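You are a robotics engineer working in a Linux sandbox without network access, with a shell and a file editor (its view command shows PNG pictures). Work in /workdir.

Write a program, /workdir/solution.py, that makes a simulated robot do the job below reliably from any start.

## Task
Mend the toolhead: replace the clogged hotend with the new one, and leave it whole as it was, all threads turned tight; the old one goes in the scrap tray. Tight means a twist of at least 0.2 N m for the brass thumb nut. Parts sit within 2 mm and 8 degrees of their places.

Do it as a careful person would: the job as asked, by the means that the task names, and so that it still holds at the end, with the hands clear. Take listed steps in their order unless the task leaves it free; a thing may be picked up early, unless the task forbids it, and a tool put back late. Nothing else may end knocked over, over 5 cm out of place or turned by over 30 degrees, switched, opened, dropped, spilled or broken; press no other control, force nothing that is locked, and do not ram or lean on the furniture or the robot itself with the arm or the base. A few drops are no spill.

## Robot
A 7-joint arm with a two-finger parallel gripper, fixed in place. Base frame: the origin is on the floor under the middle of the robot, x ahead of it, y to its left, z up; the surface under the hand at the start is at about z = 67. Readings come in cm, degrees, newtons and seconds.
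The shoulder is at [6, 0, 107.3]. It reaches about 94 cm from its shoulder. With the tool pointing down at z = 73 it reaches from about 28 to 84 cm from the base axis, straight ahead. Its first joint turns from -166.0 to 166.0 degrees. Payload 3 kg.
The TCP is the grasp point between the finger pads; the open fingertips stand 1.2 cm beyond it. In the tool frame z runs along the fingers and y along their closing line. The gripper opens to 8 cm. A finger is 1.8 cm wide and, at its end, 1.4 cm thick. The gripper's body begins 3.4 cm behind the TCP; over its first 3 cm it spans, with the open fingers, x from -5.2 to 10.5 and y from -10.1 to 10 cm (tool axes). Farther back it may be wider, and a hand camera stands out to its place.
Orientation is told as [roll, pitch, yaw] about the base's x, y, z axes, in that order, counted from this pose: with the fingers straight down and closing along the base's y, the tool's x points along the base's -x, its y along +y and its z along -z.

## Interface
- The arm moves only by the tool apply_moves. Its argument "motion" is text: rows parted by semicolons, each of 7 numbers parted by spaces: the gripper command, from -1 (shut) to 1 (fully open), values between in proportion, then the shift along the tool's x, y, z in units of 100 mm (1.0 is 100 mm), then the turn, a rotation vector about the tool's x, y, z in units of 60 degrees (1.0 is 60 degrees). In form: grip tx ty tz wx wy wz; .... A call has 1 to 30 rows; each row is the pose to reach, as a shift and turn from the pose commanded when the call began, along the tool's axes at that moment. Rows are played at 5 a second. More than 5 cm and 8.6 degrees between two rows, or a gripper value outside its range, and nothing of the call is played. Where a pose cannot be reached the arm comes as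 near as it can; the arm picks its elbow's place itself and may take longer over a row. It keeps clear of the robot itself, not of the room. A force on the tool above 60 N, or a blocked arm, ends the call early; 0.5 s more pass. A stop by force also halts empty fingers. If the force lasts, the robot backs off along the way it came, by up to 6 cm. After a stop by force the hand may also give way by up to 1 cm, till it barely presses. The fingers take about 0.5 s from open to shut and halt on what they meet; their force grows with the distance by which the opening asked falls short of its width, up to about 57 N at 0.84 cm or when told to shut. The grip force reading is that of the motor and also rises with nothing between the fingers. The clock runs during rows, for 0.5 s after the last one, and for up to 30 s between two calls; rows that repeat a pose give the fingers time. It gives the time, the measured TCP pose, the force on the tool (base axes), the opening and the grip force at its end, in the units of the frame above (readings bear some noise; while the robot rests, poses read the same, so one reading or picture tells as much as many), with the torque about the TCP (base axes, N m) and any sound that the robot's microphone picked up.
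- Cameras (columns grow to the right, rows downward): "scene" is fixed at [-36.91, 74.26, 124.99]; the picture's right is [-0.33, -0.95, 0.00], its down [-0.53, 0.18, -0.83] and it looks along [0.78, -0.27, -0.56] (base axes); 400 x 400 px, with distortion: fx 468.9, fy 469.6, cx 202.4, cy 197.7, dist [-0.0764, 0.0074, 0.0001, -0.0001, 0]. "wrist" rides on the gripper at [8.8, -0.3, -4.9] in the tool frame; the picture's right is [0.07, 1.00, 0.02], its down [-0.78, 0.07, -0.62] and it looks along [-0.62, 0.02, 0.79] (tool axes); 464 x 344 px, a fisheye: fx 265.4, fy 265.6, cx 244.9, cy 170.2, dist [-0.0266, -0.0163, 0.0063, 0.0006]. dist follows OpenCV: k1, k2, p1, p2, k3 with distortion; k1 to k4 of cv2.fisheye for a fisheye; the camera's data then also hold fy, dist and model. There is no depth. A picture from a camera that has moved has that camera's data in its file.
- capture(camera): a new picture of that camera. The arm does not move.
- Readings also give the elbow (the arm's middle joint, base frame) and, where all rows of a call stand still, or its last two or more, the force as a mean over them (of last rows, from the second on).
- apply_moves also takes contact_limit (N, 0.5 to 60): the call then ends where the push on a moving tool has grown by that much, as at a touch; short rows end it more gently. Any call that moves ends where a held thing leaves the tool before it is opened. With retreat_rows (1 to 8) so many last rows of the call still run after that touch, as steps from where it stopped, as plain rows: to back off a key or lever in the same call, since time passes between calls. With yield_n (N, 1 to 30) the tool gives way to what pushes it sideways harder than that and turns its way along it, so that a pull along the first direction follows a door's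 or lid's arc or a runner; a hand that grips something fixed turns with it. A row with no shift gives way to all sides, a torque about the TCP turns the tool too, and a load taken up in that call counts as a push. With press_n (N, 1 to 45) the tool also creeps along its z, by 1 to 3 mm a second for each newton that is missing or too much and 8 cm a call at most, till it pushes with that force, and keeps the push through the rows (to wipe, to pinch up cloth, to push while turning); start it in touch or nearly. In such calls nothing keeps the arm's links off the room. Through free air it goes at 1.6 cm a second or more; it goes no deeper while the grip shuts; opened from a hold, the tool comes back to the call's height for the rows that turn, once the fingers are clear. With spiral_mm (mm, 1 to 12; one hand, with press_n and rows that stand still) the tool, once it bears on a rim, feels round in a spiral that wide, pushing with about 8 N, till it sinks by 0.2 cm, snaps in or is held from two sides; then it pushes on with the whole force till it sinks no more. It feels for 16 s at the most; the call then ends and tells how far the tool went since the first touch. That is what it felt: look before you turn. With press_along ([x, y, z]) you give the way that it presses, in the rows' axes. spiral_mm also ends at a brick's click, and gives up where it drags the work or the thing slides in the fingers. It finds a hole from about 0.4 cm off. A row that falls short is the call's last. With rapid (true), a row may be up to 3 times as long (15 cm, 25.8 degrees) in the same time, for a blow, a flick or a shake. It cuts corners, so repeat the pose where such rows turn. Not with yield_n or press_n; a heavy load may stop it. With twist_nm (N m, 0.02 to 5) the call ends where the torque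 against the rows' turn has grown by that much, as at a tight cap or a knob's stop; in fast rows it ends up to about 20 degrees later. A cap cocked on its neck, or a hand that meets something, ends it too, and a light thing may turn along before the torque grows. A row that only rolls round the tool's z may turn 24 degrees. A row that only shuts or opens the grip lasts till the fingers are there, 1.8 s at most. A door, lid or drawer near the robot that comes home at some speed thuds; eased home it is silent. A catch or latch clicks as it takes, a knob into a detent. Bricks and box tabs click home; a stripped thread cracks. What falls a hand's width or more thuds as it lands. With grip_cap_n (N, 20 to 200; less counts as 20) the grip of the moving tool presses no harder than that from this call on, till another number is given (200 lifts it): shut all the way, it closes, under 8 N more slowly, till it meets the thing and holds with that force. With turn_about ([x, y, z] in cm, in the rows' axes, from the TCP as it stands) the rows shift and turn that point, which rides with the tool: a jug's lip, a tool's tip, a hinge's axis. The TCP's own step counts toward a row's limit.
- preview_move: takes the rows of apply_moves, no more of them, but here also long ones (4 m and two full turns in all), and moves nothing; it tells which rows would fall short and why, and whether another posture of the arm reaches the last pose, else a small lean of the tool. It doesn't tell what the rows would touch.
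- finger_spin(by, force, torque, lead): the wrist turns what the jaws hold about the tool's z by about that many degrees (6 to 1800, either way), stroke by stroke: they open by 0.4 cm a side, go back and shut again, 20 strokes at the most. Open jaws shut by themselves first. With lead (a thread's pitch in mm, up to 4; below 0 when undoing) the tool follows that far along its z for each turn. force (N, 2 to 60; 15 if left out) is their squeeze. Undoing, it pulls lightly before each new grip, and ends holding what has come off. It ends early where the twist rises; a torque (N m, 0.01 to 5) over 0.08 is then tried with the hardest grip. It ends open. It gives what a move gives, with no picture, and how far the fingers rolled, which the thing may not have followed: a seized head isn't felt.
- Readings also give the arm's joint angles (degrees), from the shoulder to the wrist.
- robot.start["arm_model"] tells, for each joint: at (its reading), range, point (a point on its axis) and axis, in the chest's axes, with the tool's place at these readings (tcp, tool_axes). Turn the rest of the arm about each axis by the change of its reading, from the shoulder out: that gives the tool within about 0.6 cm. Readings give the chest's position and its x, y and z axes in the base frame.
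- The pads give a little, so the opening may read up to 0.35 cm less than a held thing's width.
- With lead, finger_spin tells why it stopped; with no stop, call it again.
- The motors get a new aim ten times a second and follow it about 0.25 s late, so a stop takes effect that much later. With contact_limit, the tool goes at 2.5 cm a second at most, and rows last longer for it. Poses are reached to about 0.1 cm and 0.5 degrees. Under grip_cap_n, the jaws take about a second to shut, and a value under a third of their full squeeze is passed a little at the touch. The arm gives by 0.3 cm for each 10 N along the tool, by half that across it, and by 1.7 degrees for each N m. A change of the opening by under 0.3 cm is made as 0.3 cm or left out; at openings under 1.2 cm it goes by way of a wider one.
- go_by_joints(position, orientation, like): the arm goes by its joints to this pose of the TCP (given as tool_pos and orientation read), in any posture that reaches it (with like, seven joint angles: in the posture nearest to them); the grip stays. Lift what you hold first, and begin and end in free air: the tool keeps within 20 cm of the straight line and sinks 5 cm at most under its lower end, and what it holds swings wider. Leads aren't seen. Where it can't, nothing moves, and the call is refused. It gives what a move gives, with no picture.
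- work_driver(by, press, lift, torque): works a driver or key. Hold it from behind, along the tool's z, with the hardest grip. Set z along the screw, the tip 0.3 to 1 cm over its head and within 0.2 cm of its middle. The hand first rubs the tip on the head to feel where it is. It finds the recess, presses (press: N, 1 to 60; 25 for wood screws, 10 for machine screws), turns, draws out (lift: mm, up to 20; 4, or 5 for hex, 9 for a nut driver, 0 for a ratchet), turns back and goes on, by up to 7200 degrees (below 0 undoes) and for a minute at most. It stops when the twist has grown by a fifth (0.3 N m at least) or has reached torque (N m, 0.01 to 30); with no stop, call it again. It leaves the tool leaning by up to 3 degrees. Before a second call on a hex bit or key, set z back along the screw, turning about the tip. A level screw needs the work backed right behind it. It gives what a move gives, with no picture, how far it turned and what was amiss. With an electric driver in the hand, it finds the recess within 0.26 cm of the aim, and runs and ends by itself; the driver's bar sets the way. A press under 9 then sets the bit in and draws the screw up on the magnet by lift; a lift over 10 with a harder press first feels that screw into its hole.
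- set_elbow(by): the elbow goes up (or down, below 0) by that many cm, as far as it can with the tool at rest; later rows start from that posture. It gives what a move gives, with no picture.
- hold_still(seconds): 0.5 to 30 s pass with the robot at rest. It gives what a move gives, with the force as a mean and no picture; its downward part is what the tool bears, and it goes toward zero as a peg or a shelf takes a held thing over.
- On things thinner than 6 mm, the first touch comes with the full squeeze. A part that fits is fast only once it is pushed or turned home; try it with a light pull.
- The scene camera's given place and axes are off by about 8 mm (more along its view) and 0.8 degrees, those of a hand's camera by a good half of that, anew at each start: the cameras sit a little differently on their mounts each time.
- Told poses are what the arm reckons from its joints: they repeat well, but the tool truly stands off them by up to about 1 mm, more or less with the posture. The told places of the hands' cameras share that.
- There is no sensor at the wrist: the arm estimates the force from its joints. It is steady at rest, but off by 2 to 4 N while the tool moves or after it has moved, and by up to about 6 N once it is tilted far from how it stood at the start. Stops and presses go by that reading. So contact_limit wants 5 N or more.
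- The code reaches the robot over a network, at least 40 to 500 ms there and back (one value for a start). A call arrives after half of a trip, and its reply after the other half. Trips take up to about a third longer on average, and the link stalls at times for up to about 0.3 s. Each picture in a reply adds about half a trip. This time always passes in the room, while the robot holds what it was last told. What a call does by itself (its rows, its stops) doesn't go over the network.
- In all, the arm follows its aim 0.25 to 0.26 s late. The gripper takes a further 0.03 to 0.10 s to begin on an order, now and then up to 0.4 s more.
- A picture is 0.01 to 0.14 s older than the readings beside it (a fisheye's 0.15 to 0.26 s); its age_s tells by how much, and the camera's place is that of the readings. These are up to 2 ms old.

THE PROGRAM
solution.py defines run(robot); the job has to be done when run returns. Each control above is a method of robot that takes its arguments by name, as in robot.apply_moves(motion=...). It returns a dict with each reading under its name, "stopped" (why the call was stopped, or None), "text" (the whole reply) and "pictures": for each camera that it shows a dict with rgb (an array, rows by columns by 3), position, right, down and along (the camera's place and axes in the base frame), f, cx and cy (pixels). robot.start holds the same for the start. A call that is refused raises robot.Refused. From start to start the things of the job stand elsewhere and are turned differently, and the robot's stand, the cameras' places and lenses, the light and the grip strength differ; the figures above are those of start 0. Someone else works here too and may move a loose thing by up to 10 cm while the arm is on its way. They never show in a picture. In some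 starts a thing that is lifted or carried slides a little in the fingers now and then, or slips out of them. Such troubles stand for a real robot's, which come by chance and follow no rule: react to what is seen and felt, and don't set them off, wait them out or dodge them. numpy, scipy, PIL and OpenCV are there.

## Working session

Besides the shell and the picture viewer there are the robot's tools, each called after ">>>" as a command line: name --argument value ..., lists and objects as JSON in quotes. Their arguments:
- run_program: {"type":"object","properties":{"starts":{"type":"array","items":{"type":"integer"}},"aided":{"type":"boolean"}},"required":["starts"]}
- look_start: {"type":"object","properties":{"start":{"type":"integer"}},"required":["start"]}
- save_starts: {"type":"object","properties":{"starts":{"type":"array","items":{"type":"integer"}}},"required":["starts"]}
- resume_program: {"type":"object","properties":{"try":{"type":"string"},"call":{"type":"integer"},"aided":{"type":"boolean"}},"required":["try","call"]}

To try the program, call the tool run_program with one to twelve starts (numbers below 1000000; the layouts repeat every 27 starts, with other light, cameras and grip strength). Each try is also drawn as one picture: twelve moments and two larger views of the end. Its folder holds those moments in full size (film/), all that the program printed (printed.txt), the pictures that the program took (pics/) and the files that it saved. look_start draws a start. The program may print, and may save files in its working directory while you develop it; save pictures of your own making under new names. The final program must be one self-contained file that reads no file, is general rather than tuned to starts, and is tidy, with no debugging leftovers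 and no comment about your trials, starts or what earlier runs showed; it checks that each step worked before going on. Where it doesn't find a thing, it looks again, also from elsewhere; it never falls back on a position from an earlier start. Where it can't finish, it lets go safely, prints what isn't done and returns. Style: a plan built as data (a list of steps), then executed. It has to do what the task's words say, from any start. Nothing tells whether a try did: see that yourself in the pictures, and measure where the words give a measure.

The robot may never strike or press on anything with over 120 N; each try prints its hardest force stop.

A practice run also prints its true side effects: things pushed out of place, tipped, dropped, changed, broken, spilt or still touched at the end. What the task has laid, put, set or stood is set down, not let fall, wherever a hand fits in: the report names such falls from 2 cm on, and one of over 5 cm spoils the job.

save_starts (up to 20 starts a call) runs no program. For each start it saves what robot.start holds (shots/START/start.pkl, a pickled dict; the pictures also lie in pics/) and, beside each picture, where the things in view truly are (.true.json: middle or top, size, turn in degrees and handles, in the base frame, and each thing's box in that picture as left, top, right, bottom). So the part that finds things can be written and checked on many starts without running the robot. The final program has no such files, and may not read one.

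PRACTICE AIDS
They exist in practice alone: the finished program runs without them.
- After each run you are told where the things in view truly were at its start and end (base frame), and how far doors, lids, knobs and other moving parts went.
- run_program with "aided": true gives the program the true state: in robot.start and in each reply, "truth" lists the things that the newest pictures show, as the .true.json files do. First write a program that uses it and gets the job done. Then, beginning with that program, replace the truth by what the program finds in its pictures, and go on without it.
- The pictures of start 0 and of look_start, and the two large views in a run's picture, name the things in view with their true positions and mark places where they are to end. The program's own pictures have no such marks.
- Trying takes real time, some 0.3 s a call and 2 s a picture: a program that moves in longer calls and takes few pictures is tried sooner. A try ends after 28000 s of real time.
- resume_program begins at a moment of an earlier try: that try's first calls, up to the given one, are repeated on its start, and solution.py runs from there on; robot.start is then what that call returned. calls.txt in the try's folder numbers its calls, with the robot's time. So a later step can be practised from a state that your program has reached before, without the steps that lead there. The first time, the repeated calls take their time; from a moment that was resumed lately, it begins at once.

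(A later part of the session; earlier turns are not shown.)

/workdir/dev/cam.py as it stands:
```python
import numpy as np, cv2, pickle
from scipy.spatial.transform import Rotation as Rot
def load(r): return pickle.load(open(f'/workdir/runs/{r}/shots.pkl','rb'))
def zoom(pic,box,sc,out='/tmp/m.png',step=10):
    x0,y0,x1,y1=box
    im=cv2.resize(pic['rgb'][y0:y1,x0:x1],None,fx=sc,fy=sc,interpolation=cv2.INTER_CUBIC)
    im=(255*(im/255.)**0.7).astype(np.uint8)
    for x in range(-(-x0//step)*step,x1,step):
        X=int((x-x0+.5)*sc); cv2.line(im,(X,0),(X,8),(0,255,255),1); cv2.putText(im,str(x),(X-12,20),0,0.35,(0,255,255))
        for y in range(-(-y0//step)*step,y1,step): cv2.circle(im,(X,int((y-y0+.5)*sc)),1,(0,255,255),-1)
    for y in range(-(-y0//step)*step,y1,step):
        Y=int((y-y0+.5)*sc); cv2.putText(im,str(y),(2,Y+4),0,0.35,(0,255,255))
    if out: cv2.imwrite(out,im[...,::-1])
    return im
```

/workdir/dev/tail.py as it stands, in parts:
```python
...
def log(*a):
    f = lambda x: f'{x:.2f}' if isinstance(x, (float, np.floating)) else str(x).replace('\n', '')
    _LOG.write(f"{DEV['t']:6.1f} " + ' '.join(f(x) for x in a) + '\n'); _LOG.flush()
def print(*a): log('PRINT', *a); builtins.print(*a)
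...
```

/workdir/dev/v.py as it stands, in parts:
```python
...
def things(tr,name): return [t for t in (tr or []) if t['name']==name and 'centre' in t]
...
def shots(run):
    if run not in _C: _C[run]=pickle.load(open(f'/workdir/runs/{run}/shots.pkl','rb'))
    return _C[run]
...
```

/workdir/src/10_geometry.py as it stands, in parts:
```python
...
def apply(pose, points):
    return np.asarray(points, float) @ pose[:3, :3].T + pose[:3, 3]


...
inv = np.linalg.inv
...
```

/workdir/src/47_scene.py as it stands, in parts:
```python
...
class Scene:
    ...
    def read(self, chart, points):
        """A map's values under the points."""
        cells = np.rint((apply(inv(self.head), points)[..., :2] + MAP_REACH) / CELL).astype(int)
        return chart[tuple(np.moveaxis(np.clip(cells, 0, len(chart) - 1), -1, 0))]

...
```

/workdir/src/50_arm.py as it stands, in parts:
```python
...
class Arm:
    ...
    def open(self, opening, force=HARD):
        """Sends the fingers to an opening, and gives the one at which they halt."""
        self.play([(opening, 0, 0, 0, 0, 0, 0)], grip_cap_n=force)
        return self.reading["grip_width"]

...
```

>>> run_program --starts '[2,15,18,19,20,21,23,25,26,211,221,224]' --aided true

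```text
start 2: the program ran to its end; ended at 1359 s after 716 calls; force stops 0; side effects: none; picture: runs/031_start2/film.png
truly, at the start (base frame, cm): new hotend middle [29.7, 66.5, 68.3], turned -89.0 degrees; fan shroud middle [19.0, 72.9, 71.6], turned -43.0 degrees; brass thumb nut middle [15.6, 76.1, 72.2], turned 177.0 degrees; brass thumb nut middle [22.5, 69.6, 72.2], turned 91.0 degrees; clogged hotend middle [19.0, 72.8, 69.7], turned -43.0 degrees; scrap tray top [8.7, 83.3, 67.6], turned -40.0 degrees
truly, at the end (base frame, cm): new hotend middle [19.0, 72.8, 69.7], turned -43.0 degrees; fan shroud middle [18.9, 72.9, 71.6], turned -43.0 degrees; brass thumb nut middle [5.1, 66.5, 68.2], turned 17.0 degrees; brass thumb nut middle [22.5, 69.6, 72.2], turned 173.0 degrees; clogged hotend middle [8.8, 83.5, 68.7], turned -14.0 degrees; scrap tray top [8.7, 83.4, 67.6], turned -40.0 degrees; scrap tray middle [8.7, 83.4, 68.6], turned -40.0 degrees; levelling wheel middle [0.6, 90.1, 68.1], turned -86.0 degrees; linear bearing middle [-13.3, 84.4, 68.4], turned -8.0 degrees; linear bearing middle [-12.6, 89.1, 68.4], turned -8.0 degrees; bearing rest middle [-16.9, 87.3, 67.6], turned -8.0 degrees; levelling wheel middle [-1.1, 101.0, 68.1], turned -40.0 degrees; linear bearing middle [-21.1, 85.6, 68.4], turned -8.0 degrees; levelling wheel middle [-10.5, 97.9, 68.1], turned -40.0 degrees; linear bearing middle [-20.5, 90.2, 68.4], turned -8.0 degrees; toolhead leaflet middle [44.5, 85.3, 80.0], turned -42.0 degrees
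take off the shroud: the shroud has slipped out of the fingers
start the right nut: the right nut has slipped out of the fingers
The right nut is tightened to about 0.56 N m.
start the left nut: the left nut has slipped out of the fingers
start the left nut: the fingers have not got hold of the left nut
start the left nut: something is in the way under the left nut
start the left nut: the arm has not got where it was sent
start the left nut: the left nut has slipped out of the fingers
start the left nut: the left nut has slipped out of the fingers
Not done: start the left nut; tighten the left nut; check the finished toolhead

start 15: the program ran to its end; ended at 499 s after 248 calls; force stops 0; side effects: ph nut1 on the floor; picture: runs/031_start15/film.png
truly, at the start (base frame, cm): new hotend middle [37.7, 71.0, 68.2], turned 149.0 degrees; fan shroud middle [28.9, 66.7, 71.2], turned -43.0 degrees; brass thumb nut middle [25.7, 69.8, 71.8], turned 149.0 degrees; brass thumb nut middle [32.2, 63.6, 71.8], turned -43.0 degrees; clogged hotend middle [28.9, 66.7, 69.4], turned -43.0 degrees; scrap tray top [17.1, 71.7, 67.5], turned -38.0 degrees; red t-shirt middle [69.3, 31.1, 67.4], its own corners (two of the hem, then the upper outer ends) [[66.2, 6.8, 67.3], [45.1, 26.7, 67.4], [59.9, 53.4, 67.5], [92.1, 22.9, 67.5]], the middle of its top edge [81.2, 43.7, 67.3], 100% lying open
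truly, at the end (base frame, cm): new hotend middle [37.7, 71.0, 68.2], turned 149.0 degrees; fan shroud middle [29.0, 66.7, 71.2], turned -44.0 degrees; brass thumb nut middle [25.7, 69.8, 71.8], turned 149.0 degrees; clogged hotend middle [28.9, 66.7, 69.4], turned -43.0 degrees; scrap tray top [17.1, 71.7, 67.5], turned -38.0 degrees; toolhead leaflet middle [54.9, 81.3, 80.6], turned -45.0 degrees; scrap tray middle [17.1, 71.7, 68.5], turned -38.0 degrees; red t-shirt middle [69.3, 31.1, 67.4], its own corners (two of the hem, then the upper outer ends) [[66.2, 6.8, 67.3], [45.1, 26.7, 67.4], [59.9, 53.4, 67.5], [92.1, 22.9, 67.5]], the middle of its top edge [81.2, 43.7, 67.3], 100% lying open
set the right nut aside: the right nut has slipped out of the fingers
set the right nut aside: the right nut is nowhere to be seen
set the right nut aside: the right nut is nowhere to be seen
set the right nut aside: the right nut is nowhere to be seen
set the right nut aside: the right nut is nowhere to be seen
set the right nut aside: the right nut is nowhere to be seen
Not done: set the right nut aside; unscrew the left nut; set the left nut aside; take off the shroud; put the clogged hotend in the scrap tray; fit the new hotend; put the shroud back; start the right nut; tighten the right nut; start the left nut; tighten the left nut; check the finished toolhead

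start 18: the program ran to its end; ended at 961 s after 545 calls; force stops 0; side effects: none; picture: runs/031_start18/film.png
truly, at the start (base frame, cm): new hotend middle [36.4, 70.9, 70.6], turned -94.0 degrees; fan shroud middle [26.2, 66.3, 74.0], turned -45.0 degrees; brass thumb nut middle [22.6, 69.8, 74.8], turned -13.0 degrees; brass thumb nut middle [29.7, 62.8, 74.8], turned -73.0 degrees; clogged hotend middle [26.1, 66.3, 72.0], turned -45.0 degrees; scrap tray top [15.9, 78.5, 69.9], turned -44.0 degrees; scrap tray middle [15.9, 78.5, 70.9], turned -44.0 degrees
truly, at the end (base frame, cm): new hotend middle [26.1, 66.2, 72.0], turned -45.0 degrees; fan shroud middle [26.1, 66.4, 74.0], turned -44.0 degrees; brass thumb nut middle [22.6, 69.8, 74.7], turned -112.0 degrees; brass thumb nut middle [29.7, 62.8, 74.7], turned 126.0 degrees; clogged hotend middle [15.8, 78.4, 71.0], turned -51.0 degrees; scrap tray top [15.9, 78.5, 69.9], turned -44.0 degrees; scrap tray middle [15.9, 78.5, 70.9], turned -44.0 degrees; levelling wheel middle [5.7, 86.6, 70.3], turned -51.0 degrees; levelling wheel middle [11.5, 93.1, 70.3], turned -62.0 degrees; toolhead leaflet middle [43.0, 90.8, 81.6], turned -47.0 degrees; linear bearing middle [-7.0, 78.1, 70.6], turned -89.0 degrees; linear bearing middle [-7.1, 85.3, 70.6], turned -89.0 degrees; bearing rest middle [-9.2, 81.7, 69.8], turned -89.0 degrees; linear bearing middle [-11.3, 78.0, 70.6], turned -89.0 degrees; levelling wheel middle [-3.3, 95.4, 70.3], turned -48.0 degrees; linear bearing middle [-11.4, 85.2, 70.6], turned -89.0 degrees
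set the left nut aside: the arm has not got where it was sent
fit the new hotend: the new hotend has slipped out of the fingers
start the right nut: the right nut has slipped out of the fingers
start the right nut: the right nut has slipped out of the fingers
start the right nut: the right nut has slipped out of the fingers
The right nut is tightened to about 0.42 N m.
The left nut is tightened to about 0.40 N m.
The toolhead is mended.

start 19: the program ran to its end; ended at 1054 s after 617 calls; force stops 0; side effects: ph nut0 on the floor; picture: runs/031_start19/film.png
truly, at the start (base frame, cm): new hotend middle [35.0, 54.3, 74.8], turned -161.0 degrees; fan shroud middle [23.5, 64.8, 78.3], turned -40.0 degrees; brass thumb nut middle [19.6, 68.1, 79.0], turned -40.0 degrees; brass thumb nut middle [27.5, 61.5, 79.0], turned -40.0 degrees; clogged hotend middle [23.5, 64.8, 76.2], turned -40.0 degrees; scrap tray top [10.1, 76.8, 74.0], turned -53.0 degrees
truly, at the end (base frame, cm): new hotend middle [23.5, 64.8, 76.2], turned -40.0 degrees; fan shroud middle [23.6, 64.8, 78.3], turned -40.0 degrees; brass thumb nut middle [27.5, 61.5, 79.0], turned 119.0 degrees; clogged hotend middle [10.2, 76.8, 75.2], turned -40.0 degrees; scrap tray top [10.1, 76.8, 74.0], turned -53.0 degrees; red t-shirt middle [66.9, 31.2, 73.9], its own corners (two of the hem, then the upper outer ends) [[65.3, 4.5, 73.8], [41.0, 24.8, 73.9], [55.2, 54.8, 73.9], [92.3, 23.8, 73.9]], the middle of its top edge [79.1, 45.7, 73.8], 100% lying open; toolhead leaflet middle [37.7, 93.0, 86.8], turned -32.0 degrees; scrap tray middle [10.1, 76.8, 75.1], turned -53.0 degrees
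set the left nut aside: the arm has not got where it was sent
set the left nut aside: the arm has not got where it was sent
start the right nut: the right nut is no longer where it was
start the right nut: the right nut has slipped out of the fingers
start the right nut: the right nut has slipped out of the fingers
start the right nut: the right nut has slipped out of the fingers
The right nut is tightened to about 0.52 N m.
start the left nut: the left nut has slipped out of the fingers
start the left nut: the left nut is nowhere to be seen
start the left nut: the left nut is nowhere to be seen
start the left nut: the left nut is nowhere to be seen
start the left nut: the left nut is nowhere to be seen
start the left nut: the left nut is nowhere to be seen
Not done: start the left nut; tighten the left nut; check the finished toolhead

start 20: the program ran to its end; ended at 1019 s after 494 calls; force stops 0; side effects: none; picture: runs/031_start20/film.png
truly, at the start (base frame, cm): new hotend middle [42.8, 60.4, 75.0], turned -124.0 degrees; fan shroud middle [30.5, 59.6, 78.3], turned -47.0 degrees; brass thumb nut middle [27.2, 63.2, 78.9], turned -47.0 degrees; brass thumb nut middle [33.8, 56.1, 78.9], turned -47.0 degrees; clogged hotend middle [30.5, 59.6, 76.3], turned -47.0 degrees; scrap tray top [17.5, 71.7, 74.3], turned -37.0 degrees; toolhead leaflet middle [55.8, 73.2, 88.4], turned -41.0 degrees
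truly, at the end (base frame, cm): new hotend middle [30.5, 59.5, 76.3], turned -47.0 degrees; fan shroud middle [30.5, 59.6, 78.3], turned -47.0 degrees; brass thumb nut middle [27.2, 63.2, 78.9], turned -8.0 degrees; brass thumb nut middle [33.8, 56.1, 78.9], turned -1.0 degrees; clogged hotend middle [17.5, 71.7, 75.4], turned -40.0 degrees; scrap tray top [17.5, 71.7, 74.3], turned -37.0 degrees; scrap tray middle [17.5, 71.7, 75.3], turned -37.0 degrees; linear bearing middle [3.0, 75.6, 75.1], turned -36.0 degrees; linear bearing middle [0.3, 72.0, 75.1], turned -36.0 degrees; levelling wheel middle [9.9, 84.9, 74.8], turned -101.0 degrees; toolhead leaflet middle [56.1, 73.6, 88.4], turned -41.0 degrees; bearing rest middle [-1.5, 76.0, 74.2], turned -36.0 degrees; linear bearing middle [-3.2, 80.2, 75.1], turned -36.0 degrees; linear bearing middle [-5.9, 76.5, 75.1], turned -36.0 degrees; levelling wheel middle [13.7, 95.8, 74.8], turned -70.0 degrees; levelling wheel middle [-1.5, 91.0, 74.8], turned -35.0 degrees
set the right nut aside: the arm has not got where it was sent
set the left nut aside: the arm has not got where it was sent
take off the shroud: the shroud has slipped out of the fingers
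take off the shroud: the shroud has slipped out of the fingers
fit the new hotend: the new hotend is no longer where it was
The right nut is tightened to about 0.52 N m.
The left nut is tightened to about 0.70 N m.
The toolhead is mended.

start 21: the program ran to its end; ended at 1394 s after 655 calls; force stops 0; side effects: none; picture: runs/031_start21/film.png
truly, at the start (base frame, cm): new hotend middle [24.3, 55.1, 68.1], turned -40.0 degrees; fan shroud middle [20.4, 69.7, 71.5], turned -46.0 degrees; brass thumb nut middle [16.9, 73.3, 72.2], turned -46.0 degrees; brass thumb nut middle [24.0, 66.0, 72.3], turned -163.0 degrees; clogged hotend middle [20.4, 69.6, 69.5], turned -46.0 degrees; scrap tray top [3.9, 75.3, 67.3], turned 136.0 degrees; red t-shirt middle [58.5, 33.4, 67.2], its own corners (two of the hem, then the upper outer ends) [[54.5, 9.3, 67.1], [34.3, 30.0, 67.2], [50.0, 56.0, 67.3], [80.9, 24.4, 67.3]], the middle of its top edge [70.9, 45.5, 67.1], 100% lying open
truly, at the end (base frame, cm): new hotend middle [20.4, 69.6, 69.5], turned -46.0 degrees; fan shroud middle [20.3, 69.7, 71.5], turned -46.0 degrees; brass thumb nut middle [16.9, 73.3, 72.2], turned -5.0 degrees; brass thumb nut middle [24.0, 66.0, 72.2], turned -23.0 degrees; clogged hotend middle [3.6, 74.7, 68.5], turned -133.0 degrees; scrap tray top [3.1, 75.5, 67.3], turned 140.0 degrees; scrap tray middle [3.1, 75.5, 68.3], turned 140.0 degrees; toolhead leaflet middle [31.5, 87.0, 79.2], turned -35.0 degrees; linear bearing middle [-7.2, 81.0, 68.0], turned -74.0 degrees; linear bearing middle [-11.3, 79.9, 68.0], turned -74.0 degrees; levelling wheel middle [5.4, 98.0, 67.7], turned -36.0 degrees; bearing rest middle [-10.3, 84.0, 67.3], turned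 -74.0 degrees; linear bearing middle [-9.2, 88.2, 68.0], turned -74.0 degrees; levelling wheel middle [-1.9, 96.9, 67.7], turned 1.0 degrees; linear bearing middle [-13.3, 87.0, 68.0], turned -74.0 degrees; levelling wheel middle [-9.2, 96.6, 67.7], turned -58.0 degrees
set the right nut aside: the arm has not got where it was sent
put the clogged hotend in the scrap tray: the clogged hotend has slipped out of the fingers
put the shroud back: the shroud has slipped out of the fingers
The right nut is tightened to about 0.37 N m.
start the left nut: the left nut has slipped out of the fingers
start the left nut: the left nut has slipped out of the fingers
The left nut is tightened to about 0.41 N m.
The toolhead is mended.

start 23: the program ran to its end; ended at 544 s after 299 calls; force stops 0; side effects: ph nut1 on the floor; picture: runs/031_start23/film.png
truly, at the start (base frame, cm): new hotend middle [34.0, 43.5, 65.5], turned 156.0 degrees; fan shroud middle [24.5, 54.8, 68.5], turned -48.0 degrees; brass thumb nut middle [21.6, 58.1, 69.3], turned -37.0 degrees; brass thumb nut middle [27.5, 51.5, 69.2], turned 66.0 degrees; clogged hotend middle [24.5, 54.8, 66.7], turned -48.0 degrees; scrap tray top [12.6, 69.1, 64.8], turned -42.0 degrees; scrap tray middle [12.6, 69.1, 65.7], turned -42.0 degrees
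truly, at the end (base frame, cm): new hotend middle [34.0, 43.5, 65.5], turned 156.0 degrees; fan shroud middle [24.5, 54.8, 68.5], turned -49.0 degrees; brass thumb nut middle [21.6, 58.1, 69.3], turned -37.0 degrees; clogged hotend middle [24.5, 54.8, 66.7], turned -48.0 degrees; scrap tray top [12.6, 69.1, 64.8], turned -42.0 degrees; scrap tray middle [12.6, 69.1, 65.7], turned -42.0 degrees; levelling wheel middle [1.3, 76.7, 65.2], turned -94.0 degrees; toolhead leaflet middle [36.3, 79.7, 76.6], turned -66.0 degrees; levelling wheel middle [10.6, 86.5, 65.2], turned -40.0 degrees; linear bearing middle [-9.3, 74.1, 65.5], turned -1.0 degrees; levelling wheel middle [-3.9, 83.9, 65.2], turned -44.0 degrees; linear bearing middle [-9.2, 78.5, 65.5], turned -1.0 degrees; levelling wheel middle [5.2, 90.9, 65.2], turned -71.0 degrees; bearing rest middle [-13.0, 76.3, 64.8], turned -1.0 degrees; linear bearing middle [-16.9, 74.2, 65.5], turned -1.0 degrees; linear bearing middle [-16.8, 78.6, 65.5], turned -1.0 degrees
set the right nut aside: the right nut has slipped out of the fingers
set the right nut aside: the right nut is nowhere to be seen
set the right nut aside: the right nut is nowhere to be seen
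set the right nut aside: the right nut is nowhere to be seen
set the right nut aside: the right nut is nowhere to be seen
set the right nut aside: the right nut is nowhere to be seen
Not done: set the right nut aside; unscrew the left nut; set the left nut aside; take off the shroud; put the clogged hotend in the scrap tray; fit the new hotend; put the shroud back; start the right nut; tighten the right nut; start the left nut; tighten the left nut; check the finished toolhead

start 25: the program ran to its end; ended at 1125 s after 672 calls; force stops 0; side effects: none; picture: runs/031_start25/film.png
truly, at the start (base frame, cm): new hotend middle [18.5, 42.9, 67.7], turned -75.0 degrees; fan shroud middle [16.1, 64.3, 70.7], turned -39.0 degrees; brass thumb nut middle [12.7, 67.1, 71.2], turned -39.0 degrees; brass thumb nut middle [19.5, 61.6, 71.2], turned -39.0 degrees; clogged hotend middle [16.1, 64.3, 68.9], turned -39.0 degrees; scrap tray top [4.6, 74.2, 67.1], turned -39.0 degrees; red t-shirt middle [57.7, 32.7, 66.9], its own corners (two of the hem, then the upper outer ends) [[56.6, 9.4, 66.9], [35.1, 26.9, 67.0], [47.2, 53.4, 67.0], [80.1, 26.6, 67.0]], the middle of its top edge [68.2, 45.6, 66.9], 100% lying open
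truly, at the end (base frame, cm): new hotend middle [16.0, 64.3, 68.9], turned -39.0 degrees; fan shroud middle [16.0, 64.3, 70.7], turned -39.0 degrees; brass thumb nut middle [12.7, 67.1, 71.2], turned -29.0 degrees; brass thumb nut middle [19.5, 61.6, 71.2], turned -33.0 degrees; clogged hotend middle [4.5, 74.0, 68.0], turned -40.0 degrees; scrap tray top [4.6, 74.2, 67.1], turned -39.0 degrees; scrap tray middle [4.6, 74.2, 68.0], turned -39.0 degrees; toolhead leaflet middle [28.7, 82.4, 79.2], turned -38.0 degrees; levelling wheel middle [-3.4, 83.5, 67.5], turned 9.0 degrees; linear bearing middle [-15.8, 75.9, 67.8], turned -26.0 degrees; linear bearing middle [-17.5, 72.4, 67.8], turned -26.0 degrees; levelling wheel middle [-13.3, 85.1, 67.5], turned -91.0 degrees; bearing rest middle [-19.9, 75.7, 67.0], turned -26.0 degrees; levelling wheel middle [-2.4, 96.1, 67.5], turned -77.0 degrees; linear bearing middle [-22.3, 79.1, 67.8], turned -26.0 degrees; linear bearing middle [-24.0, 75.5, 67.8], turned -26.0 degrees
set the right nut aside: the right nut has slipped out of the fingers
set the right nut aside: the right nut has slipped out of the fingers
fit the new hotend: the new hotend has slipped out of the fingers
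put the shroud back: the shroud has slipped out of the fingers
start the right nut: the right nut has slipped out of the fingers
start the right nut: the right nut has slipped out of the fingers
The right nut is tightened to about 0.44 N m.
The left nut is tightened to about 0.41 N m.
The toolhead is mended.

start 26: the program ran to its end; ended at 462 s after 261 calls; force stops 0; side effects: none; picture: runs/031_start26/film.png
truly, at the start (base frame, cm): new hotend middle [45.2, 51.4, 78.1], turned 34.0 degrees; fan shroud middle [33.1, 64.9, 81.7], turned -50.0 degrees; brass thumb nut middle [29.7, 69.0, 82.5], turned -144.0 degrees; brass thumb nut middle [36.5, 60.9, 82.4], turned 55.0 degrees; clogged hotend middle [33.0, 64.9, 79.6], turned -50.0 degrees; scrap tray top [22.9, 80.0, 77.3], turned -63.0 degrees
truly, at the end (base frame, cm): new hotend middle [45.2, 51.4, 78.1], turned 34.0 degrees; fan shroud middle [21.6, 55.4, 77.7], turned -50.0 degrees; brass thumb nut middle [19.7, 65.5, 77.9], turned 142.0 degrees; brass thumb nut middle [31.2, 51.6, 77.9], turned 99.0 degrees; clogged hotend middle [24.6, 75.5, 78.1], turned -63.0 degrees; scrap tray top [22.0, 81.5, 77.3], turned -66.0 degrees; scrap tray middle [22.0, 81.5, 78.3], turned -66.0 degrees; levelling wheel middle [14.7, 88.1, 77.7], turned -82.0 degrees; linear bearing middle [5.3, 84.7, 78.0], turned -26.0 degrees; levelling wheel middle [18.9, 96.6, 77.7], turned -49.0 degrees; toolhead leaflet middle [52.4, 80.1, 91.2], turned -57.0 degrees; linear bearing middle [3.1, 80.2, 78.0], turned -26.0 degrees; bearing rest middle [0.3, 84.4, 77.3], turned -26.0 degrees; levelling wheel middle [10.7, 98.6, 77.7], turned -61.0 degrees; levelling wheel middle [15.2,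 104.1, 77.7], turned -61.0 degrees; linear bearing middle [-2.4, 88.5, 78.0], turned -26.0 degrees
take off the shroud: the shroud has slipped out of the fingers
put the clogged hotend in the scrap tray: the clogged hotend has slipped out of the fingers
put the clogged hotend in the scrap tray: the fingers have not got hold of the clogged hotend
put the clogged hotend in the scrap tray: the fingers have not got hold of the clogged hotend
put the clogged hotend in the scrap tray: the fingers have not got hold of the clogged hotend
put the clogged hotend in the scrap tray: the fingers have not got hold of the clogged hotend
put the clogged hotend in the scrap tray: the fingers have not got hold of the clogged hotend
Not done: put the clogged hotend in the scrap tray; fit the new hotend; put the shroud back; start the right nut; tighten the right nut; start the left nut; tighten the left nut; check the finished toolhead

start 211: the program ran to its end; ended at 2375 s after 1419 calls; force stops 0; side effects: none; picture: runs/031_start211/film.png
truly, at the start (base frame, cm): new hotend middle [21.1, 56.1, 75.0], turned 43.0 degrees; fan shroud middle [20.1, 70.2, 78.7], turned -46.0 degrees; brass thumb nut middle [16.3, 74.0, 79.3], turned -45.0 degrees; brass thumb nut middle [23.8, 66.4, 79.4], turned -96.0 degrees; clogged hotend middle [20.1, 70.1, 76.5], turned -46.0 degrees; scrap tray top [6.3, 83.2, 74.2], turned -33.0 degrees
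truly, at the end (base frame, cm): 
set the right nut aside: the arm has not got where it was sent
set the left nut aside: the arm has not got where it was sent
set the left nut aside: the left nut has slipped out of the fingers
take off the shroud: the shroud has slipped out of the fingers
put the clogged hotend in the scrap tray: the clogged hotend has slipped out of the fingers
fit the new hotend: the new hotend has slipped out of the fingers
fit the new hotend: the new hotend has slipped out of the fingers
The right nut is tightened to about 0.45 N m.
start the left nut: the left nut cannot be taken squarely
start the left nut: the left nut cannot be taken squarely
start the left nut: the left nut cannot be taken squarely
start the left nut: the left nut cannot be taken squarely
start the left nut: the left nut cannot be taken squarely
start the left nut: the left nut cannot be taken squarely
Not done: start the left nut; tighten the left nut; check the finished toolhead

start 221: the program ran to its end; ended at 446 s after 238 calls; force stops 0; side effects: none; picture: runs/031_start221/film.png
truly, at the start (base frame, cm): new hotend middle [25.3, 56.0, 68.7], turned 75.0 degrees; fan shroud middle [13.3, 61.6, 71.7], turned -44.0 degrees; brass thumb nut middle [10.1, 64.7, 72.3], turned -44.0 degrees; brass thumb nut middle [16.4, 58.5, 72.4], turned -149.0 degrees; clogged hotend middle [13.2, 61.6, 69.9], turned -44.0 degrees; scrap tray top [2.9, 71.7, 68.1], turned -62.0 degrees; linear bearing middle [-18.0, 66.9, 68.8], turned -49.0 degrees; linear bearing middle [-14.9, 69.5, 68.8], turned -49.0 degrees; bearing rest middle [-18.9, 71.0, 68.1], turned -49.0 degrees; linear bearing middle [-22.9, 72.6, 68.8], turned -49.0 degrees; linear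 bearing middle [-19.9, 75.2, 68.8], turned -49.0 degrees; scrap tray middle [2.9, 71.7, 69.1], turned -62.0 degrees; levelling wheel middle [-7.0, 78.4, 68.5], turned -2.0 degrees
truly, at the end (base frame, cm): new hotend middle [25.3, 56.0, 68.7], turned 75.0 degrees; fan shroud middle [6.2, 54.6, 68.4], turned -45.0 degrees; brass thumb nut middle [1.6, 62.3, 68.8], turned 102.0 degrees; brass thumb nut middle [13.2, 48.9, 68.6], turned 1.0 degrees; clogged hotend middle [2.5, 65.1, 68.7], turned 35.0 degrees; scrap tray top [2.5, 72.1, 68.1], turned -64.0 degrees; scrap tray middle [2.5, 72.1, 69.1], turned -64.0 degrees; levelling wheel middle [-7.0, 78.4, 68.5], turned -2.0 degrees; levelling wheel middle [-1.2, 83.7, 68.5], turned 0.0 degrees; linear bearing middle [-14.9, 69.5, 68.8], turned -49.0 degrees; linear bearing middle [-18.0, 66.9, 68.8], turned -49.0 degrees; bearing rest middle [-18.9, 71.0, 68.1], turned -49.0 degrees; linear bearing middle [-19.9, 75.2, 68.8], turned -49.0 degrees; levelling wheel middle [-11.5, 87.1, 68.5], turned -31.0 degrees; linear bearing middle [-22.9, 72.6, 68.8], turned -49.0 degrees; levelling wheel middle [-4.9, 93.2, 68.5], turned -24.0 degrees
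set the left nut aside: the left nut has slipped out of the fingers
put the clogged hotend in the scrap tray: the clogged hotend has slipped out of the fingers
put the clogged hotend in the scrap tray: the fingers have not got hold of the clogged hotend
put the clogged hotend in the scrap tray: there is no room for the fingers at the clogged hotend
put the clogged hotend in the scrap tray: there is no room for the fingers at the clogged hotend
put the clogged hotend in the scrap tray: there is no room for the fingers at the clogged hotend
put the clogged hotend in the scrap tray: there is no room for the fingers at the clogged hotend
Not done: put the clogged hotend in the scrap tray; fit the new hotend; put the shroud back; start the right nut; tighten the right nut; start the left nut; tighten the left nut; check the finished toolhead

start 224: the program ran to its end; ended at 1333 s after 779 calls; force stops 0; side effects: none; picture: runs/031_start224/film.png
truly, at the start (base frame, cm): new hotend middle [44.8, 57.8, 64.4], turned 54.0 degrees; fan shroud middle [27.5, 63.7, 67.5], turned -1.0 degrees; brass thumb nut middle [23.1, 63.8, 68.0], turned -1.0 degrees; brass thumb nut middle [32.0, 63.6, 68.0], turned -1.0 degrees; clogged hotend middle [27.5, 63.6, 65.7], turned -1.0 degrees; scrap tray top [13.0, 65.8, 63.8], turned 5.0 degrees; linear bearing middle [-10.0, 51.1, 64.5], turned -20.0 degrees; linear bearing middle [-2.9, 48.6, 64.5], turned -20.0 degrees; linear bearing middle [-8.7, 54.8, 64.5], turned -20.0 degrees; bearing rest middle [-5.8, 51.7, 63.8], turned -20.0 degrees; linear bearing middle [-1.6, 52.3, 64.5], turned -20.0 degrees; levelling wheel middle [-9.7, 62.4, 64.2], turned -13.0 degrees; belt clamp middle [-25.2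, 45.8, 64.1], turned 2.0 degrees; levelling wheel middle [-7.1, 69.3, 64.2], turned -42.0 degrees; heated bed middle [-23.8, 64.7, 65.0], turned -9.0 degrees; levelling wheel middle [-1.2, 73.6, 64.2], turned -35.0 degrees
truly, at the end (base frame, cm): new hotend middle [27.5, 63.6, 65.7], turned -1.0 degrees; fan shroud middle [32.9, 67.9, 67.5], turned -103.0 degrees; brass thumb nut middle [23.1, 63.8, 68.0], turned 72.0 degrees; brass thumb nut middle [32.0, 63.6, 68.0], turned -159.0 degrees; clogged hotend middle [13.1, 65.8, 64.8], turned 0.0 degrees; scrap tray top [13.0, 66.0, 63.8], turned 5.0 degrees; scrap tray middle [13.0, 66.0, 64.7], turned 5.0 degrees; toolhead leaflet middle [29.0, 91.0, 76.3], turned -4.0 degrees; linear bearing middle [-1.6, 52.3, 64.5], turned -20.0 degrees; levelling wheel middle [-1.2, 73.6, 64.2], turned -35.0 degrees; linear bearing middle [-2.9, 48.6, 64.5], turned -20.0 degrees; bearing rest middle [-5.8, 51.7, 63.8], turned -20.0 degrees; levelling wheel middle [-7.1, 69.3, 64.2], turned -42.0 degrees; linear bearing middle [-8.7, 54.8, 64.5], turned -20.0 degrees; levelling wheel middle [-9.7, 62.4, 64.2], turned -13.0 degrees; linear bearing middle [-10.0, 51.1, 64.5], turned -20.0 degrees
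set the right nut aside: the right nut has slipped out of the fingers
set the right nut aside: the right nut has slipped out of the fingers
fit the new hotend: the new hotend has slipped out of the fingers
start the right nut: the right nut has slipped out of the fingers
start the right nut: the right nut has slipped out of the fingers
start the right nut: the fingers have not got hold of the right nut
start the right nut: the right nut has slipped out of the fingers
The right nut is tightened to about 0.50 N m.
The left nut is tightened to about 0.46 N m.
check the finished toolhead: the shroud is not seen in its place
check the finished toolhead: the shroud is not seen in its place
check the finished toolhead: the shroud is not seen in its place
check the finished toolhead: the shroud is not seen in its place
check the finished toolhead: the shroud is not seen in its place
check the finished toolhead: the shroud is not seen in its place
Not done: check the finished toolhead
```

```bash
cd /workdir && cat > dev/drops.py <<'E'
import re,glob,sys
for f in sorted(glob.glob(f'/workdir/runs/{sys.argv[1]}_start*/log.txt')):
    L=open(f).read().split('\n')
    for i,l in enumerate(L):
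        m=re.search(r'PRINT .*: the (.*) has slipped|PRINT set the (.*) aside: the arm has not',l)
        if not m: continue
        name=m.group(1) or m.group(2)
        inj=any('DROP' in x for x in L[i-7:i]); pos=[re.search(r'apply (\[.*?\])',x).group(1) for x in L[i-3:i] if ' apply ' in x][-1]
        nxt=[x for x in L[i:i+200] if 'est '+name in x][:2]
        print(f.split('/')[-2][9:],l[:6],name,'inj' if inj else 'REAL',pos,'->',re.sub(r'.*?(\[.*?\]).*tilt (\S+).*',r'\1 \2',nxt[-1]) if nxt else None)
E
python dev/drops.py 031; python dev/drops.py 030;  python dev/drops.py 029
```

```text
15  171.7 right nut inj [-1.09 -4.82  7.04] -> [1.38 6.82 1.34] 120.38
18  236.0 left nut inj [-8.    9.36  5.53] -> [-8.06  9.36  4.65] 0.28
18  338.2 new hotend inj [ 7.49 -3.05  5.58] -> [10.4  -4.18  1.03] 1.44
18  473.9 right nut inj [-0.02 -5.1   7.84] -> [-10.02  -8.09   1.17] 61.31
18  555.3 right nut inj [-6.   -8.43  5.06] -> [-8.22 -9.85  0.93] 0.38
18  600.7 right nut inj [-0.03 -5.    7.86] -> [-11.95  -5.93   0.91] 0.68
19  236.7 left nut inj [-5.62  7.37  8.28] -> [-8.81  8.51  5.61] 0.08
19  242.7 left nut inj [-8.67  8.55  6.61] -> [-8.81  8.51  5.61] 0.08
19  494.9 right nut inj [-3.   -4.18  7.43] -> [-9.96 -2.93  0.97] 3.00
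19  539.6 right nut inj [-0.08 -5.19  7.89] -> [-7.03 -3.49  1.24] 60.59
19  614.9 right nut inj [-6.01 -7.39  6.34] -> [-6.83 -9.48  1.32] 90.11
19  831.7 left nut inj [-0.7   5.56  8.1 ] -> None
2  314.1 shroud inj [-5.69  0.01  6.16] -> [0.   0.   4.33] 0.00
2  567.6 right nut inj [-0.12 -4.7   7.49] -> [-11.87  -8.03   1.09] 66.83
2  952.8 left nut inj [-3.37  6.36  6.66] -> [-9.7   9.48  0.96] 177.94
2 1213.1 left nut inj [-11.22   8.15   6.06] -> [-12.88   5.05   0.89] 177.73
2 1355.7 left nut inj [-9.9   5.47  4.9 ] -> None
20  186.7 right nut inj [-8.21 -8.61  5.39] -> [-8.27 -8.65  4.52] 0.08
20  306.3 left nut inj [-7.45  8.29  5.79] -> [-7.55  8.28  4.88] 0.03
20  344.2 shroud inj [-5.08  0.02  6.27] -> [-0.   -0.    4.42] 0.00
20  390.8 shroud inj [-8.61  0.03  4.56] -> [-10.02   0.44   0.77] 0.05
21  197.1 right nut inj [-7.05 -7.15  6.53] -> [-7.03 -7.23  5.61] 0.55
21  391.7 clogged hotend inj [-5.78 14.07 12.48] -> [ 0.25 14.26  1.24] 31.32
21  599.6 shroud inj [-3.59  0.01  7.67] -> [-10.11  -0.18   1.78] 9.01
21  913.0 left nut inj [-6.55  6.42  4.96] -> [-8.85  3.39  1.24] 89.99
21  969.4 left nut inj [-8.97  4.62  3.75] -> [-8.1   5.13  1.12] 57.63
211  155.0 right nut inj [-14.    -9.18   5.2 ] -> [-14.06  -9.19   4.25] 0.27
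211  251.4 left nut inj [-1.82  5.81  9.82] -> [-12.68   7.78   0.97] 177.77
211  258.3 left nut REAL [-7.61  8.05  4.83] -> [-12.7    7.77   1.03] 177.79
211  334.5 shroud inj [-13.17   1.55   5.42] -> [-8.26  0.85  1.36] 9.62
211  409.0 clogged hotend inj [-0.73 17.2  13.69] -> [-0.34 18.13  1.56] 0.25
211  522.0 new hotend inj [ -5.07 -10.85   4.06] -> [ -7.98 -17.     1.19] 0.10
211  560.3 new hotend inj [-2.19 -4.65  7.66] -> [ -6.57 -12.61   1.15] 1.19
221  272.8 left nut inj [-7.95  8.46  3.32] -> [-9.35  9.82  0.85] 176.70
221  373.6 clogged hotend inj [ 0.96 11.11 11.26] -> [-6.55 10.26  1.04] 0.33
224  177.4 right nut inj [-7.1  -8.14  3.9 ] -> [-8.28 -4.84  1.08] 88.24
224  220.9 right nut inj [-8.89 -5.95  3.32] -> [-9.79 -7.59  0.85] 177.88
224  459.2 new hotend inj [ -3.31 -10.42   3.8 ] -> [ -4.94 -17.74   1.03] 0.66
224  656.3 right nut inj [-5.76 -8.11  4.25] -> [-6.91 -7.18  1.12] 88.87
224  748.3 right nut inj [-2.39 -6.09  6.46] -> [ -5.71 -13.94   0.86] 178.53
224  919.1 right nut inj [-5.9  -7.33  4.91] -> [-8.66 -6.81  1.11] 97.18
23  157.2 right nut inj [-2.7  -5.84  6.4 ] -> [ 0.53 10.24  1.19] 29.01
25  162.2 right nut inj [-5.61 -7.14  4.65] -> [-4.35 -6.31  1.49] 0.12
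25  205.1 right nut inj [-9.09 -8.92  3.32] -> [-7.95 -8.7   1.03] 90.82
25  441.2 new hotend inj [-5.73 -5.48  5.23] -> [-10.68 -10.12   0.93] 0.69
25  554.4 shroud inj [-5.85  0.06  5.61] -> [-13.1    0.18   0.7 ] 0.22
25  645.5 right nut inj [-1.54 -4.89  6.87] -> [ -1.14 -10.78   0.84] 176.90
25  699.3 right nut inj [-6.14 -9.63  3.06] -> [-6.52 -9.7   0.79] 177.54
26  285.6 shroud inj [-15.13   0.03   3.14] -> [-12.07  -0.05   0.89] 0.34
26  356.5 clogged hotend inj [ 1.44 13.56 12.15] -> [ 0.37 13.55  1.23] 1.32
14  210.6 left nut REAL [-8.67 11.07  3.29] -> [-8.52 10.51  1.02] 1.07
14  639.5 left nut REAL [-8.79 10.92  4.07] -> [-8.88 10.89  0.99] 0.71
15  169.8 right nut REAL [-2.8  -5.83  6.48] -> [ 17.41 -15.36   0.89] 62.70
15  210.7 right nut REAL [ -4.25 -10.93   4.06] -> [ -7.14 -10.13   0.84] 177.22
15 1691.2 right nut REAL [-8.25 -9.05  3.17] -> None
26  469.6 new hotend REAL [-16.78 -11.08   3.55] -> [-16.86 -11.13   1.22] 0.79
26  590.9 right nut REAL [-4.44 -7.08  6.62] -> [-6.23 -3.41  0.91] 58.84
26  830.9 right nut REAL [-8.38 -8.76  3.39] -> [-8.54 -9.11  0.94] 177.54
26 1398.4 right nut REAL [-10.54  -7.01   3.81] -> None
3  320.4 new hotend REAL [-0.18 -0.01  5.24] -> [-2.43  0.1   2.55] 2.81
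```

```bash
cd /workdir && awk '/===== start the left/{f=1} f' runs/031_start211/log.txt | grep "PRINT\|est left\|set_down\|grip left\|insert" | cut -c1-200 | head -24; echo; awk '/===== put the shroud back/{f=1} f' runs/031_start224/log.txt | grep "PRINT\|set_down\|grip \|insert\|sits\|lag\|=====\| gap" | sed 's/array//g; s/np.float64//g' | cut -c1-170 | head -70
```

```text
 822.4   est left nut [-11.36   6.65   1.14] true [-11.3    6.58   0.99] err [-0.06  0.06  0.15] dyaw -154.29 tilt 175.19 [73.8, 75.8]
 834.1   est left nut [-11.29   6.59   1.05] true [-11.3    6.58   0.99] err [0.01 0.   0.06] dyaw -154.23 tilt 178.50 [73.8, 75.8]
 834.1 grip left nut 771.93 -0.03 (array([ 0.5 , -0.  ,  0.87]), array([0.55, 0.  , 1.1 ]), np.float64(1.2000000000000002), array([  1.02, -31.13,  -0.  ]))
 845.8   est left nut [-11.28   6.6    1.03] true [-11.3    6.58   0.99] err [0.02 0.01 0.03] dyaw -154.22 tilt 178.93 [73.8, 75.8]
 845.8 grip left nut 771.28 -0.06 (array([0.5 , 0.  , 0.87]), array([0.55, 0.  , 1.1 ]), np.float64(1.2000000000000002), array([ -0.02, -31.07,   0.  ]))
 857.6   est left nut [-11.38   6.7    2.6 ] true [-11.38   6.65   2.59] err [-0.    0.05  0.01] dyaw 116.11 tilt 178.89 [75.3, 77.4]
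 859.3   est left nut [-11.37   6.71   2.6 ] true [-11.38   6.65   2.59] err [0.   0.06 0.01] dyaw 116.10 tilt 178.96 [75.3, 77.4]
 868.1 set_down left nut 48.00 -0.19 -0.00
 874.2   est left nut [-11.38   6.47   0.77] yaw -33.39 tilt 29.12
 886.0   est left nut [-11.34   6.54   1.04] yaw 54.86 tilt 177.80
 886.0 grip left nut 772.61 -0.06 (array([0.5 , 0.  , 0.87]), array([0.55, 0.  , 1.1 ]), np.float64(1.2000000000000002), array([  2.3 , -29.98,   0.  ]))
 899.2   est left nut [-11.34   6.54   1.05] yaw 54.86 tilt 178.59
 899.2 grip left nut 771.21 -0.01 (array([0.5 , 0.  , 0.87]), array([0.55, 0.  , 1.1 ]), np.float64(1.2000000000000002), array([ -0.27, -31.39,   0.  ]))
 911.5   est left nut [-11.38   6.62   2.71] true [-11.45   6.58   2.69] err [0.07 0.04 0.02] dyaw 112.42 tilt 178.66 [75.4, 77.5]
 913.2   est left nut [-11.39   6.63   2.7 ] true [-11.45   6.58   2.69] err [0.06 0.05 0.01] dyaw 112.51 tilt 178.71 [75.4, 77.5]
 920.5 set_down left nut 48.00 -0.12 0.04
 926.7   est left nut [-11.91   6.78   1.49] yaw -37.32 tilt 149.14
 938.5   est left nut [-11.53   6.63   1.04] yaw 61.72 tilt 177.85
 938.5 grip left nut 772.47 -0.06 (array([0.5 , 0.  , 0.87]), array([0.55, 0.  , 1.1 ]), np.float64(1.2000000000000002), array([  2.25, -29.99,   0.  ]))
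 951.1   est left nut [-11.53   6.64   1.04] yaw 61.72 tilt 178.70
 951.1 grip left nut 771.26 -0.03 (array([ 0.5 , -0.  ,  0.87]), array([ 0.55, -0.  ,  1.1 ]), np.float64(1.2000000000000002), array([  0.62, -31.16,   0.  ]))
 962.5   est left nut [-11.47   6.77   2.65] true [-11.52   6.65   2.59] err [0.05 0.12 0.06] dyaw 107.07 tilt 178.79 [75.4, 77.4]
 964.2   est left nut [-11.44   6.79   2.66] true [-11.52   6.65   2.59] err [0.07 0.14 0.07] dyaw 107.06 tilt 178.81 [75.4, 77.4]
 971.6 set_down left nut 48.00 0.29 -0.00

 522.9 ===== put the shroud back
 526.3 grip shroud -23.57 -0.50 (([ 0.,  0., -1.]), ([0.  , 0.  , 0.93]), (1.1999999999999997), ([ 0.09,  1.  , -0.  ]))
 530.1 grip shroud -23.57 -0.54 (([ 0.,  0., -1.]), ([0.  , 0.  , 0.93]), (1.1999999999999997), ([0.1 , 0.47, 0.  ]))
 552.4 insert shroud (0, 0) [ 0.05 -0.05 -0.04]
 563.6 sits shroud 3.06 [ 0.02 -0.06 -0.01] 0.52
 563.6 ===== start the right nut
 578.8 grip right nut 337.61 -0.08 (([-0.91,  0.  , -0.42]), ([-0.55,  0.  ,  0.79]), (1.2000000000000002), ([-0.  , 25.88, -0.  ]))
 591.3 grip right nut 337.61 -0.15 (([-0.91,  0.  , -0.42]), ([-0.55,  0.  ,  0.79]), (1.2000000000000002), ([ 0.  , 25.27,  0.  ]))
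 612.2 set_down right nut -28.00 0.04 0.03
 629.6 grip right nut -23.74 -0.50 (([ 0.,  0., -1.]), ([0.  , 0.  , 0.79]), (1.2000000000000002), ([ 1.08,  4.62, -0.  ]))
 641.5 grip right nut -23.74 -0.14 (([ 0.,  0., -1.]), ([0.  , 0.  , 0.79]), (1.2000000000000002), ([-2.52,  4.27,  0.  ]))
 651.9 PRINT DROP right nut 1
 656.3 PRINT start the right nut: the right nut has slipped out of the fingers
 656.3 ===== start the right nut
 672.0 grip right nut 403.23 -0.17 (([-0.94, -0.  , -0.34]), ([-0.55,  0.  ,  1.39]), (1.2000000000000002), ([-0.  , 18.87,  0.  ]))
 683.5 grip right nut 403.23 -0.12 (([-0.94, -0.  , -0.34]), ([-0.55,  0.  ,  1.39]), (1.2000000000000002), ([ 0.  , 19.59,  0.  ]))
 702.3 set_down right nut -28.00 0.03 0.01
 719.9 grip right nut -23.65 -0.13 (([ 0.,  0., -1.]), ([0.  , 0.  , 0.79]), (1.2000000000000002), ([-10.14,   3.5 ,   0.  ]))
 732.0 grip right nut -22.45 -0.19 (([ 0.,  0., -1.]), ([0.  , 0.  , 0.79]), (1.2000000000000002), ([-4.78, 15.61,  0.  ]))
 743.3 PRINT DROP right nut 5
 748.3 PRINT start the right nut: the right nut has slipped out of the fingers
 748.3 ===== start the right nut
 766.8 grip right nut 752.95 -0.01 (([-0.77, -0.  ,  0.64]), ([-0.55, -0.  ,  1.19]), (1.2000000000000002), ([ 0.35, 48.56,  0.  ]))
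 776.0 grip right nut 752.95 -0.02 (([-0.77, -0.  ,  0.64]), ([-0.55, -0.  ,  1.19]), (1.2000000000000002), ([ 0.89, 48.25,  0.  ]))
 788.2 PRINT start the right nut: the fingers have not got hold of the right nut
 788.2 ===== start the right nut
 793.8 grip right nut 764.93 -0.02 (([-0.77, -0.  ,  0.64]), ([-0.55, -0.  ,  1.39]), (1.2000000000000002), ([-2.16, 49.08, -0.  ]))
 800.5 grip right nut 784.97 -0.15 (([0.5 , 0.  , 0.87]), ([ 0.55, -0.  ,  1.39]), (1.2000000000000002), ([ -2.41, -30.6 ,  -0.  ]))
 825.0 set_down right nut 48.00 -0.70 0.02
 844.1 grip right nut 158.88 -0.00 (([-0.57,  0.  , -0.82]), ([-0.55, -0.  ,  0.79]), (1.2000000000000002), ([-0.6 , 27.64,  0.  ]))
 854.1 grip right nut 158.88 -0.02 (([-0.57,  0.  , -0.82]), ([-0.55, -0.  ,  0.79]), (1.2000000000000002), ([-0.66, 27.52, -0.  ]))
 874.0 set_down right nut -28.00 0.13 -0.05
 891.3 grip right nut -23.97 -0.61 (([ 0.,  0., -1.]), ([0.  , 0.  , 0.79]), (1.2000000000000002), ([-0.52, -0.31,  0.  ]))
 903.5 grip right nut -23.97 -0.60 (([ 0.,  0., -1.]), ([0.  , 0.  , 0.79]), (1.2000000000000002), ([-0.7 ,  0.32,  0.  ]))
 913.8 PRINT DROP right nut 5
 919.1 PRINT start the right nut: the right nut has slipped out of the fingers
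 919.1 ===== start the right nut
 935.2 grip right nut 237.45 -0.07 (([ 0.91,  0.  , -0.42]), ([0.55, 0.  , 0.79]), (1.2000000000000002), ([ -0.  , -32.18,   0.  ]))
 948.0 grip right nut 196.48 -0.14 (([ 0.87,  0.  , -0.5 ]), ([-0.  ,  0.  ,  0.79]), (1.2000000000000002), ([  0.1 , -29.78,  -0.  ]))
 969.1 set_down right nut 48.00 -0.04 -0.04
 988.4 grip right nut -23.97 -0.40 (([ 0.,  0., -1.]), ([0.  , 0.  , 0.79]), (1.2000000000000002), ([-0.88, -0.25,  0.  ]))
1000.7 grip right nut -23.97 -0.50 (([ 0.,  0., -1.]), ([0.  , 0.  , 0.79]), (1.2000000000000002), ([-0.22,  0.24,  0.  ]))
1023.5 insert right nut (0, 0) [ 0.01 -0.02 -0.06]
1032.3 lag 0.14 [-1.3, 1.8, -1.2] [(63.4, -161.0), (67.6, -118.0)]
1033.1 ===== tighten the right nut
1039.5 gap right nut 0.46 0.88 [(63.4, -161.0), (67.6, -118.0)]
1098.6 gap right nut 0.01 0.88 [(63.4, -161.0), (67.2, -150.0)]
1153.9 PRINT The right nut is tightened to about 0.50 N m.
1153.9 ===== start the left nut
1159.0 grip left nut -23.76 -0.64 (([ 0.,  0., -1.]), ([0.  , 0.  , 0.79]), (1.2000000000000002), ([-0.16,  0.38, -0.  ]))
1164.4 grip left nut -23.76 -0.63 (([ 0.,  0., -1.]), ([0.  , 0.  , 0.79]), (1.2000000000000002), ([-0.16,  0.58, -0.  ]))
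1186.6 insert left nut (0, 0) [-0.   -0.05 -0.08]
1195.2 lag 0.13 [0.6, 4.2, -3.6] [(67.6, 108.0), (67.2, -159.0)]
1197.3 ===== tighten the left nut
1204.0 gap left nut 0.43 0.83 [(67.7, 108.0), (67.2, -159.0)]
1256.7 gap left nut 0.02 0.92 [(67.2, 72.0), (67.2, -159.0)]
1312.3 PRINT The left nut is tightened to about 0.46 N m.
1312.3 ===== check the finished toolhead
1317.5 PRINT check the finished toolhead: the shroud is not seen in its place
1317.5 ===== check the finished toolhead
1320.4 PRINT check the finished toolhead: the shroud is not seen in its place
1320.4 ===== check the finished toolhead
1323.0 PRINT check the finished toolhead: the shroud is not seen in its place
1323.0 ===== check the finished toolhead
1325.6 PRINT check the finished toolhead: the shroud is not seen in its place
1325.6 ===== check the finished toolhead
1328.2 PRINT check the finished toolhead: the shroud is not seen in its place
1328.2 ===== check the finished toolhead
1330.9 PRINT check the finished toolhead: the shroud is not seen in its place
1333.0 PRINT Not done: check the finished toolhead
```

```bash
cd /workdir && cat > /tmp/a.py <<'E'
exec(open('/workdir/dev/v.py').read())
run='031_start224'; last=None
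for i,p in enumerate(shots(run)):
    t=things(p['truth'],'fan shroud')
    if t and 'head' in p:
        s=(tuple(apply(inv(p['head']),t[0]['centre']).round(1)),t[0]['yaw'])
        if s!=last and float(p['tag'])>550: print(i,p['tag'],np.array(s[0]),s[1])
        last=s
E
python /tmp/a.py; awk '$1>=857 && $1<=876' runs/031_start211/log.txt | cut -c1-200 | grep -v "refine\|in_hand"
```

```text
52 559.3 [0.1 0.  4. ] -1.0
85 793.8 [ 4.3 -3.6  3.1] -79.0
116 1039.5 [ 4.3 -3.5  3. ] -81.0
117 1098.6 [ 4.4 -5.2  4. ] -103.0
 857.6     . 507 hold_ [-11.45   6.55   3.43] 58.5 [  0.2 -31.2] F [1.4, 0.6, 1.6] T 0.08 w 2.54 60.10 [ 66  49  15 106 -70  -5  41]  
 857.6 shot 85
 857.6   est left nut [-11.38   6.7    2.6 ] true [-11.38   6.65   2.59] err [-0.    0.05  0.01] dyaw 116.11 tilt 178.89 [75.3, 77.4]
 859.3     . 509 hold_ [-11.45   6.55   3.43] 58.5 [  0.2 -31.2] F [1.3, 0.6, 1.7] T 0.07 w 2.54 60.30 [ 66  49  15 106 -70  -5  41]  
 859.3 shot 86
 859.3   est left nut [-11.37   6.71   2.6 ] true [-11.38   6.65   2.59] err [0.   0.06 0.01] dyaw 116.10 tilt 178.96 [75.3, 77.4]
 863.2     . 511 apply [-10.12   8.72   3.5 ] 57.7 [-6.  24.4] F [-1.0, -0.2, -1.1] T -0.12 w 2.54 60.60 [ 76  70  31  54 -38  87   3]  
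 865.0     . 512 apply [-10.18   8.81   2.76] 57.7 [-6.  24.4] F [0.5, 0.1, -0.9] T -0.18 w 2.54 60.50 [ 77  71  30  53 -38  87   3]  
 866.9     . 513 apply [-10.17   8.82   2.25] 57.7 [-6.  24.4] F [-0.7, -0.6, -0.6] T -0.13 w 2.54 60.60 [ 77  72  30  53 -38  87   3] stopped in row 6: the force on the tool changed by as much as was
 868.1     . 514 apply [-10.17   8.81   2.25] 57.7 [-6.  24.4] F [0.0, -1.2, -0.3] T -0.18 w 2.54 60.70 [ 77  72  30  53 -38  87   3] stopped in row 3: the force on the tool changed by as much as was 
 868.1 set_down left nut 48.00 -0.19 -0.00
 868.9     . 515 apply [-10.17   8.81   2.24] 57.7 [-6.  24.4] F [0.0, -0.7, -0.8] T -0.18 w 3.53 0.10 [ 77  72  30  53 -38  87   3]  
 870.2     . 516 apply [-9.82  9.99  4.95] 57.7 [-6.  24.4] F [-0.1, -0.9, -0.4] T 0.00 w 3.53 0.10 [ 79  73  30  46 -37  91   2]  
 873.1     . 517 apply [-8.59  9.02  8.78] -0.1 [-0.1 -0. ] F [1.0, -1.3, 1.1] T -0.02 w 8.00 0.00 [ 66  50  28  87 -28  50  60]  
 874.2     . 518 hold_ [-8.61  9.01  8.73] 0.1 [-0.1 -0. ] F [1.0, -1.1, 1.2] T -0.04 w 8.00 0.00 [ 66  50  28  87 -28  51  59]  
 874.2 shot 87
 874.2   est left nut [-11.38   6.47   0.77] yaw -33.39 tilt 29.12
```

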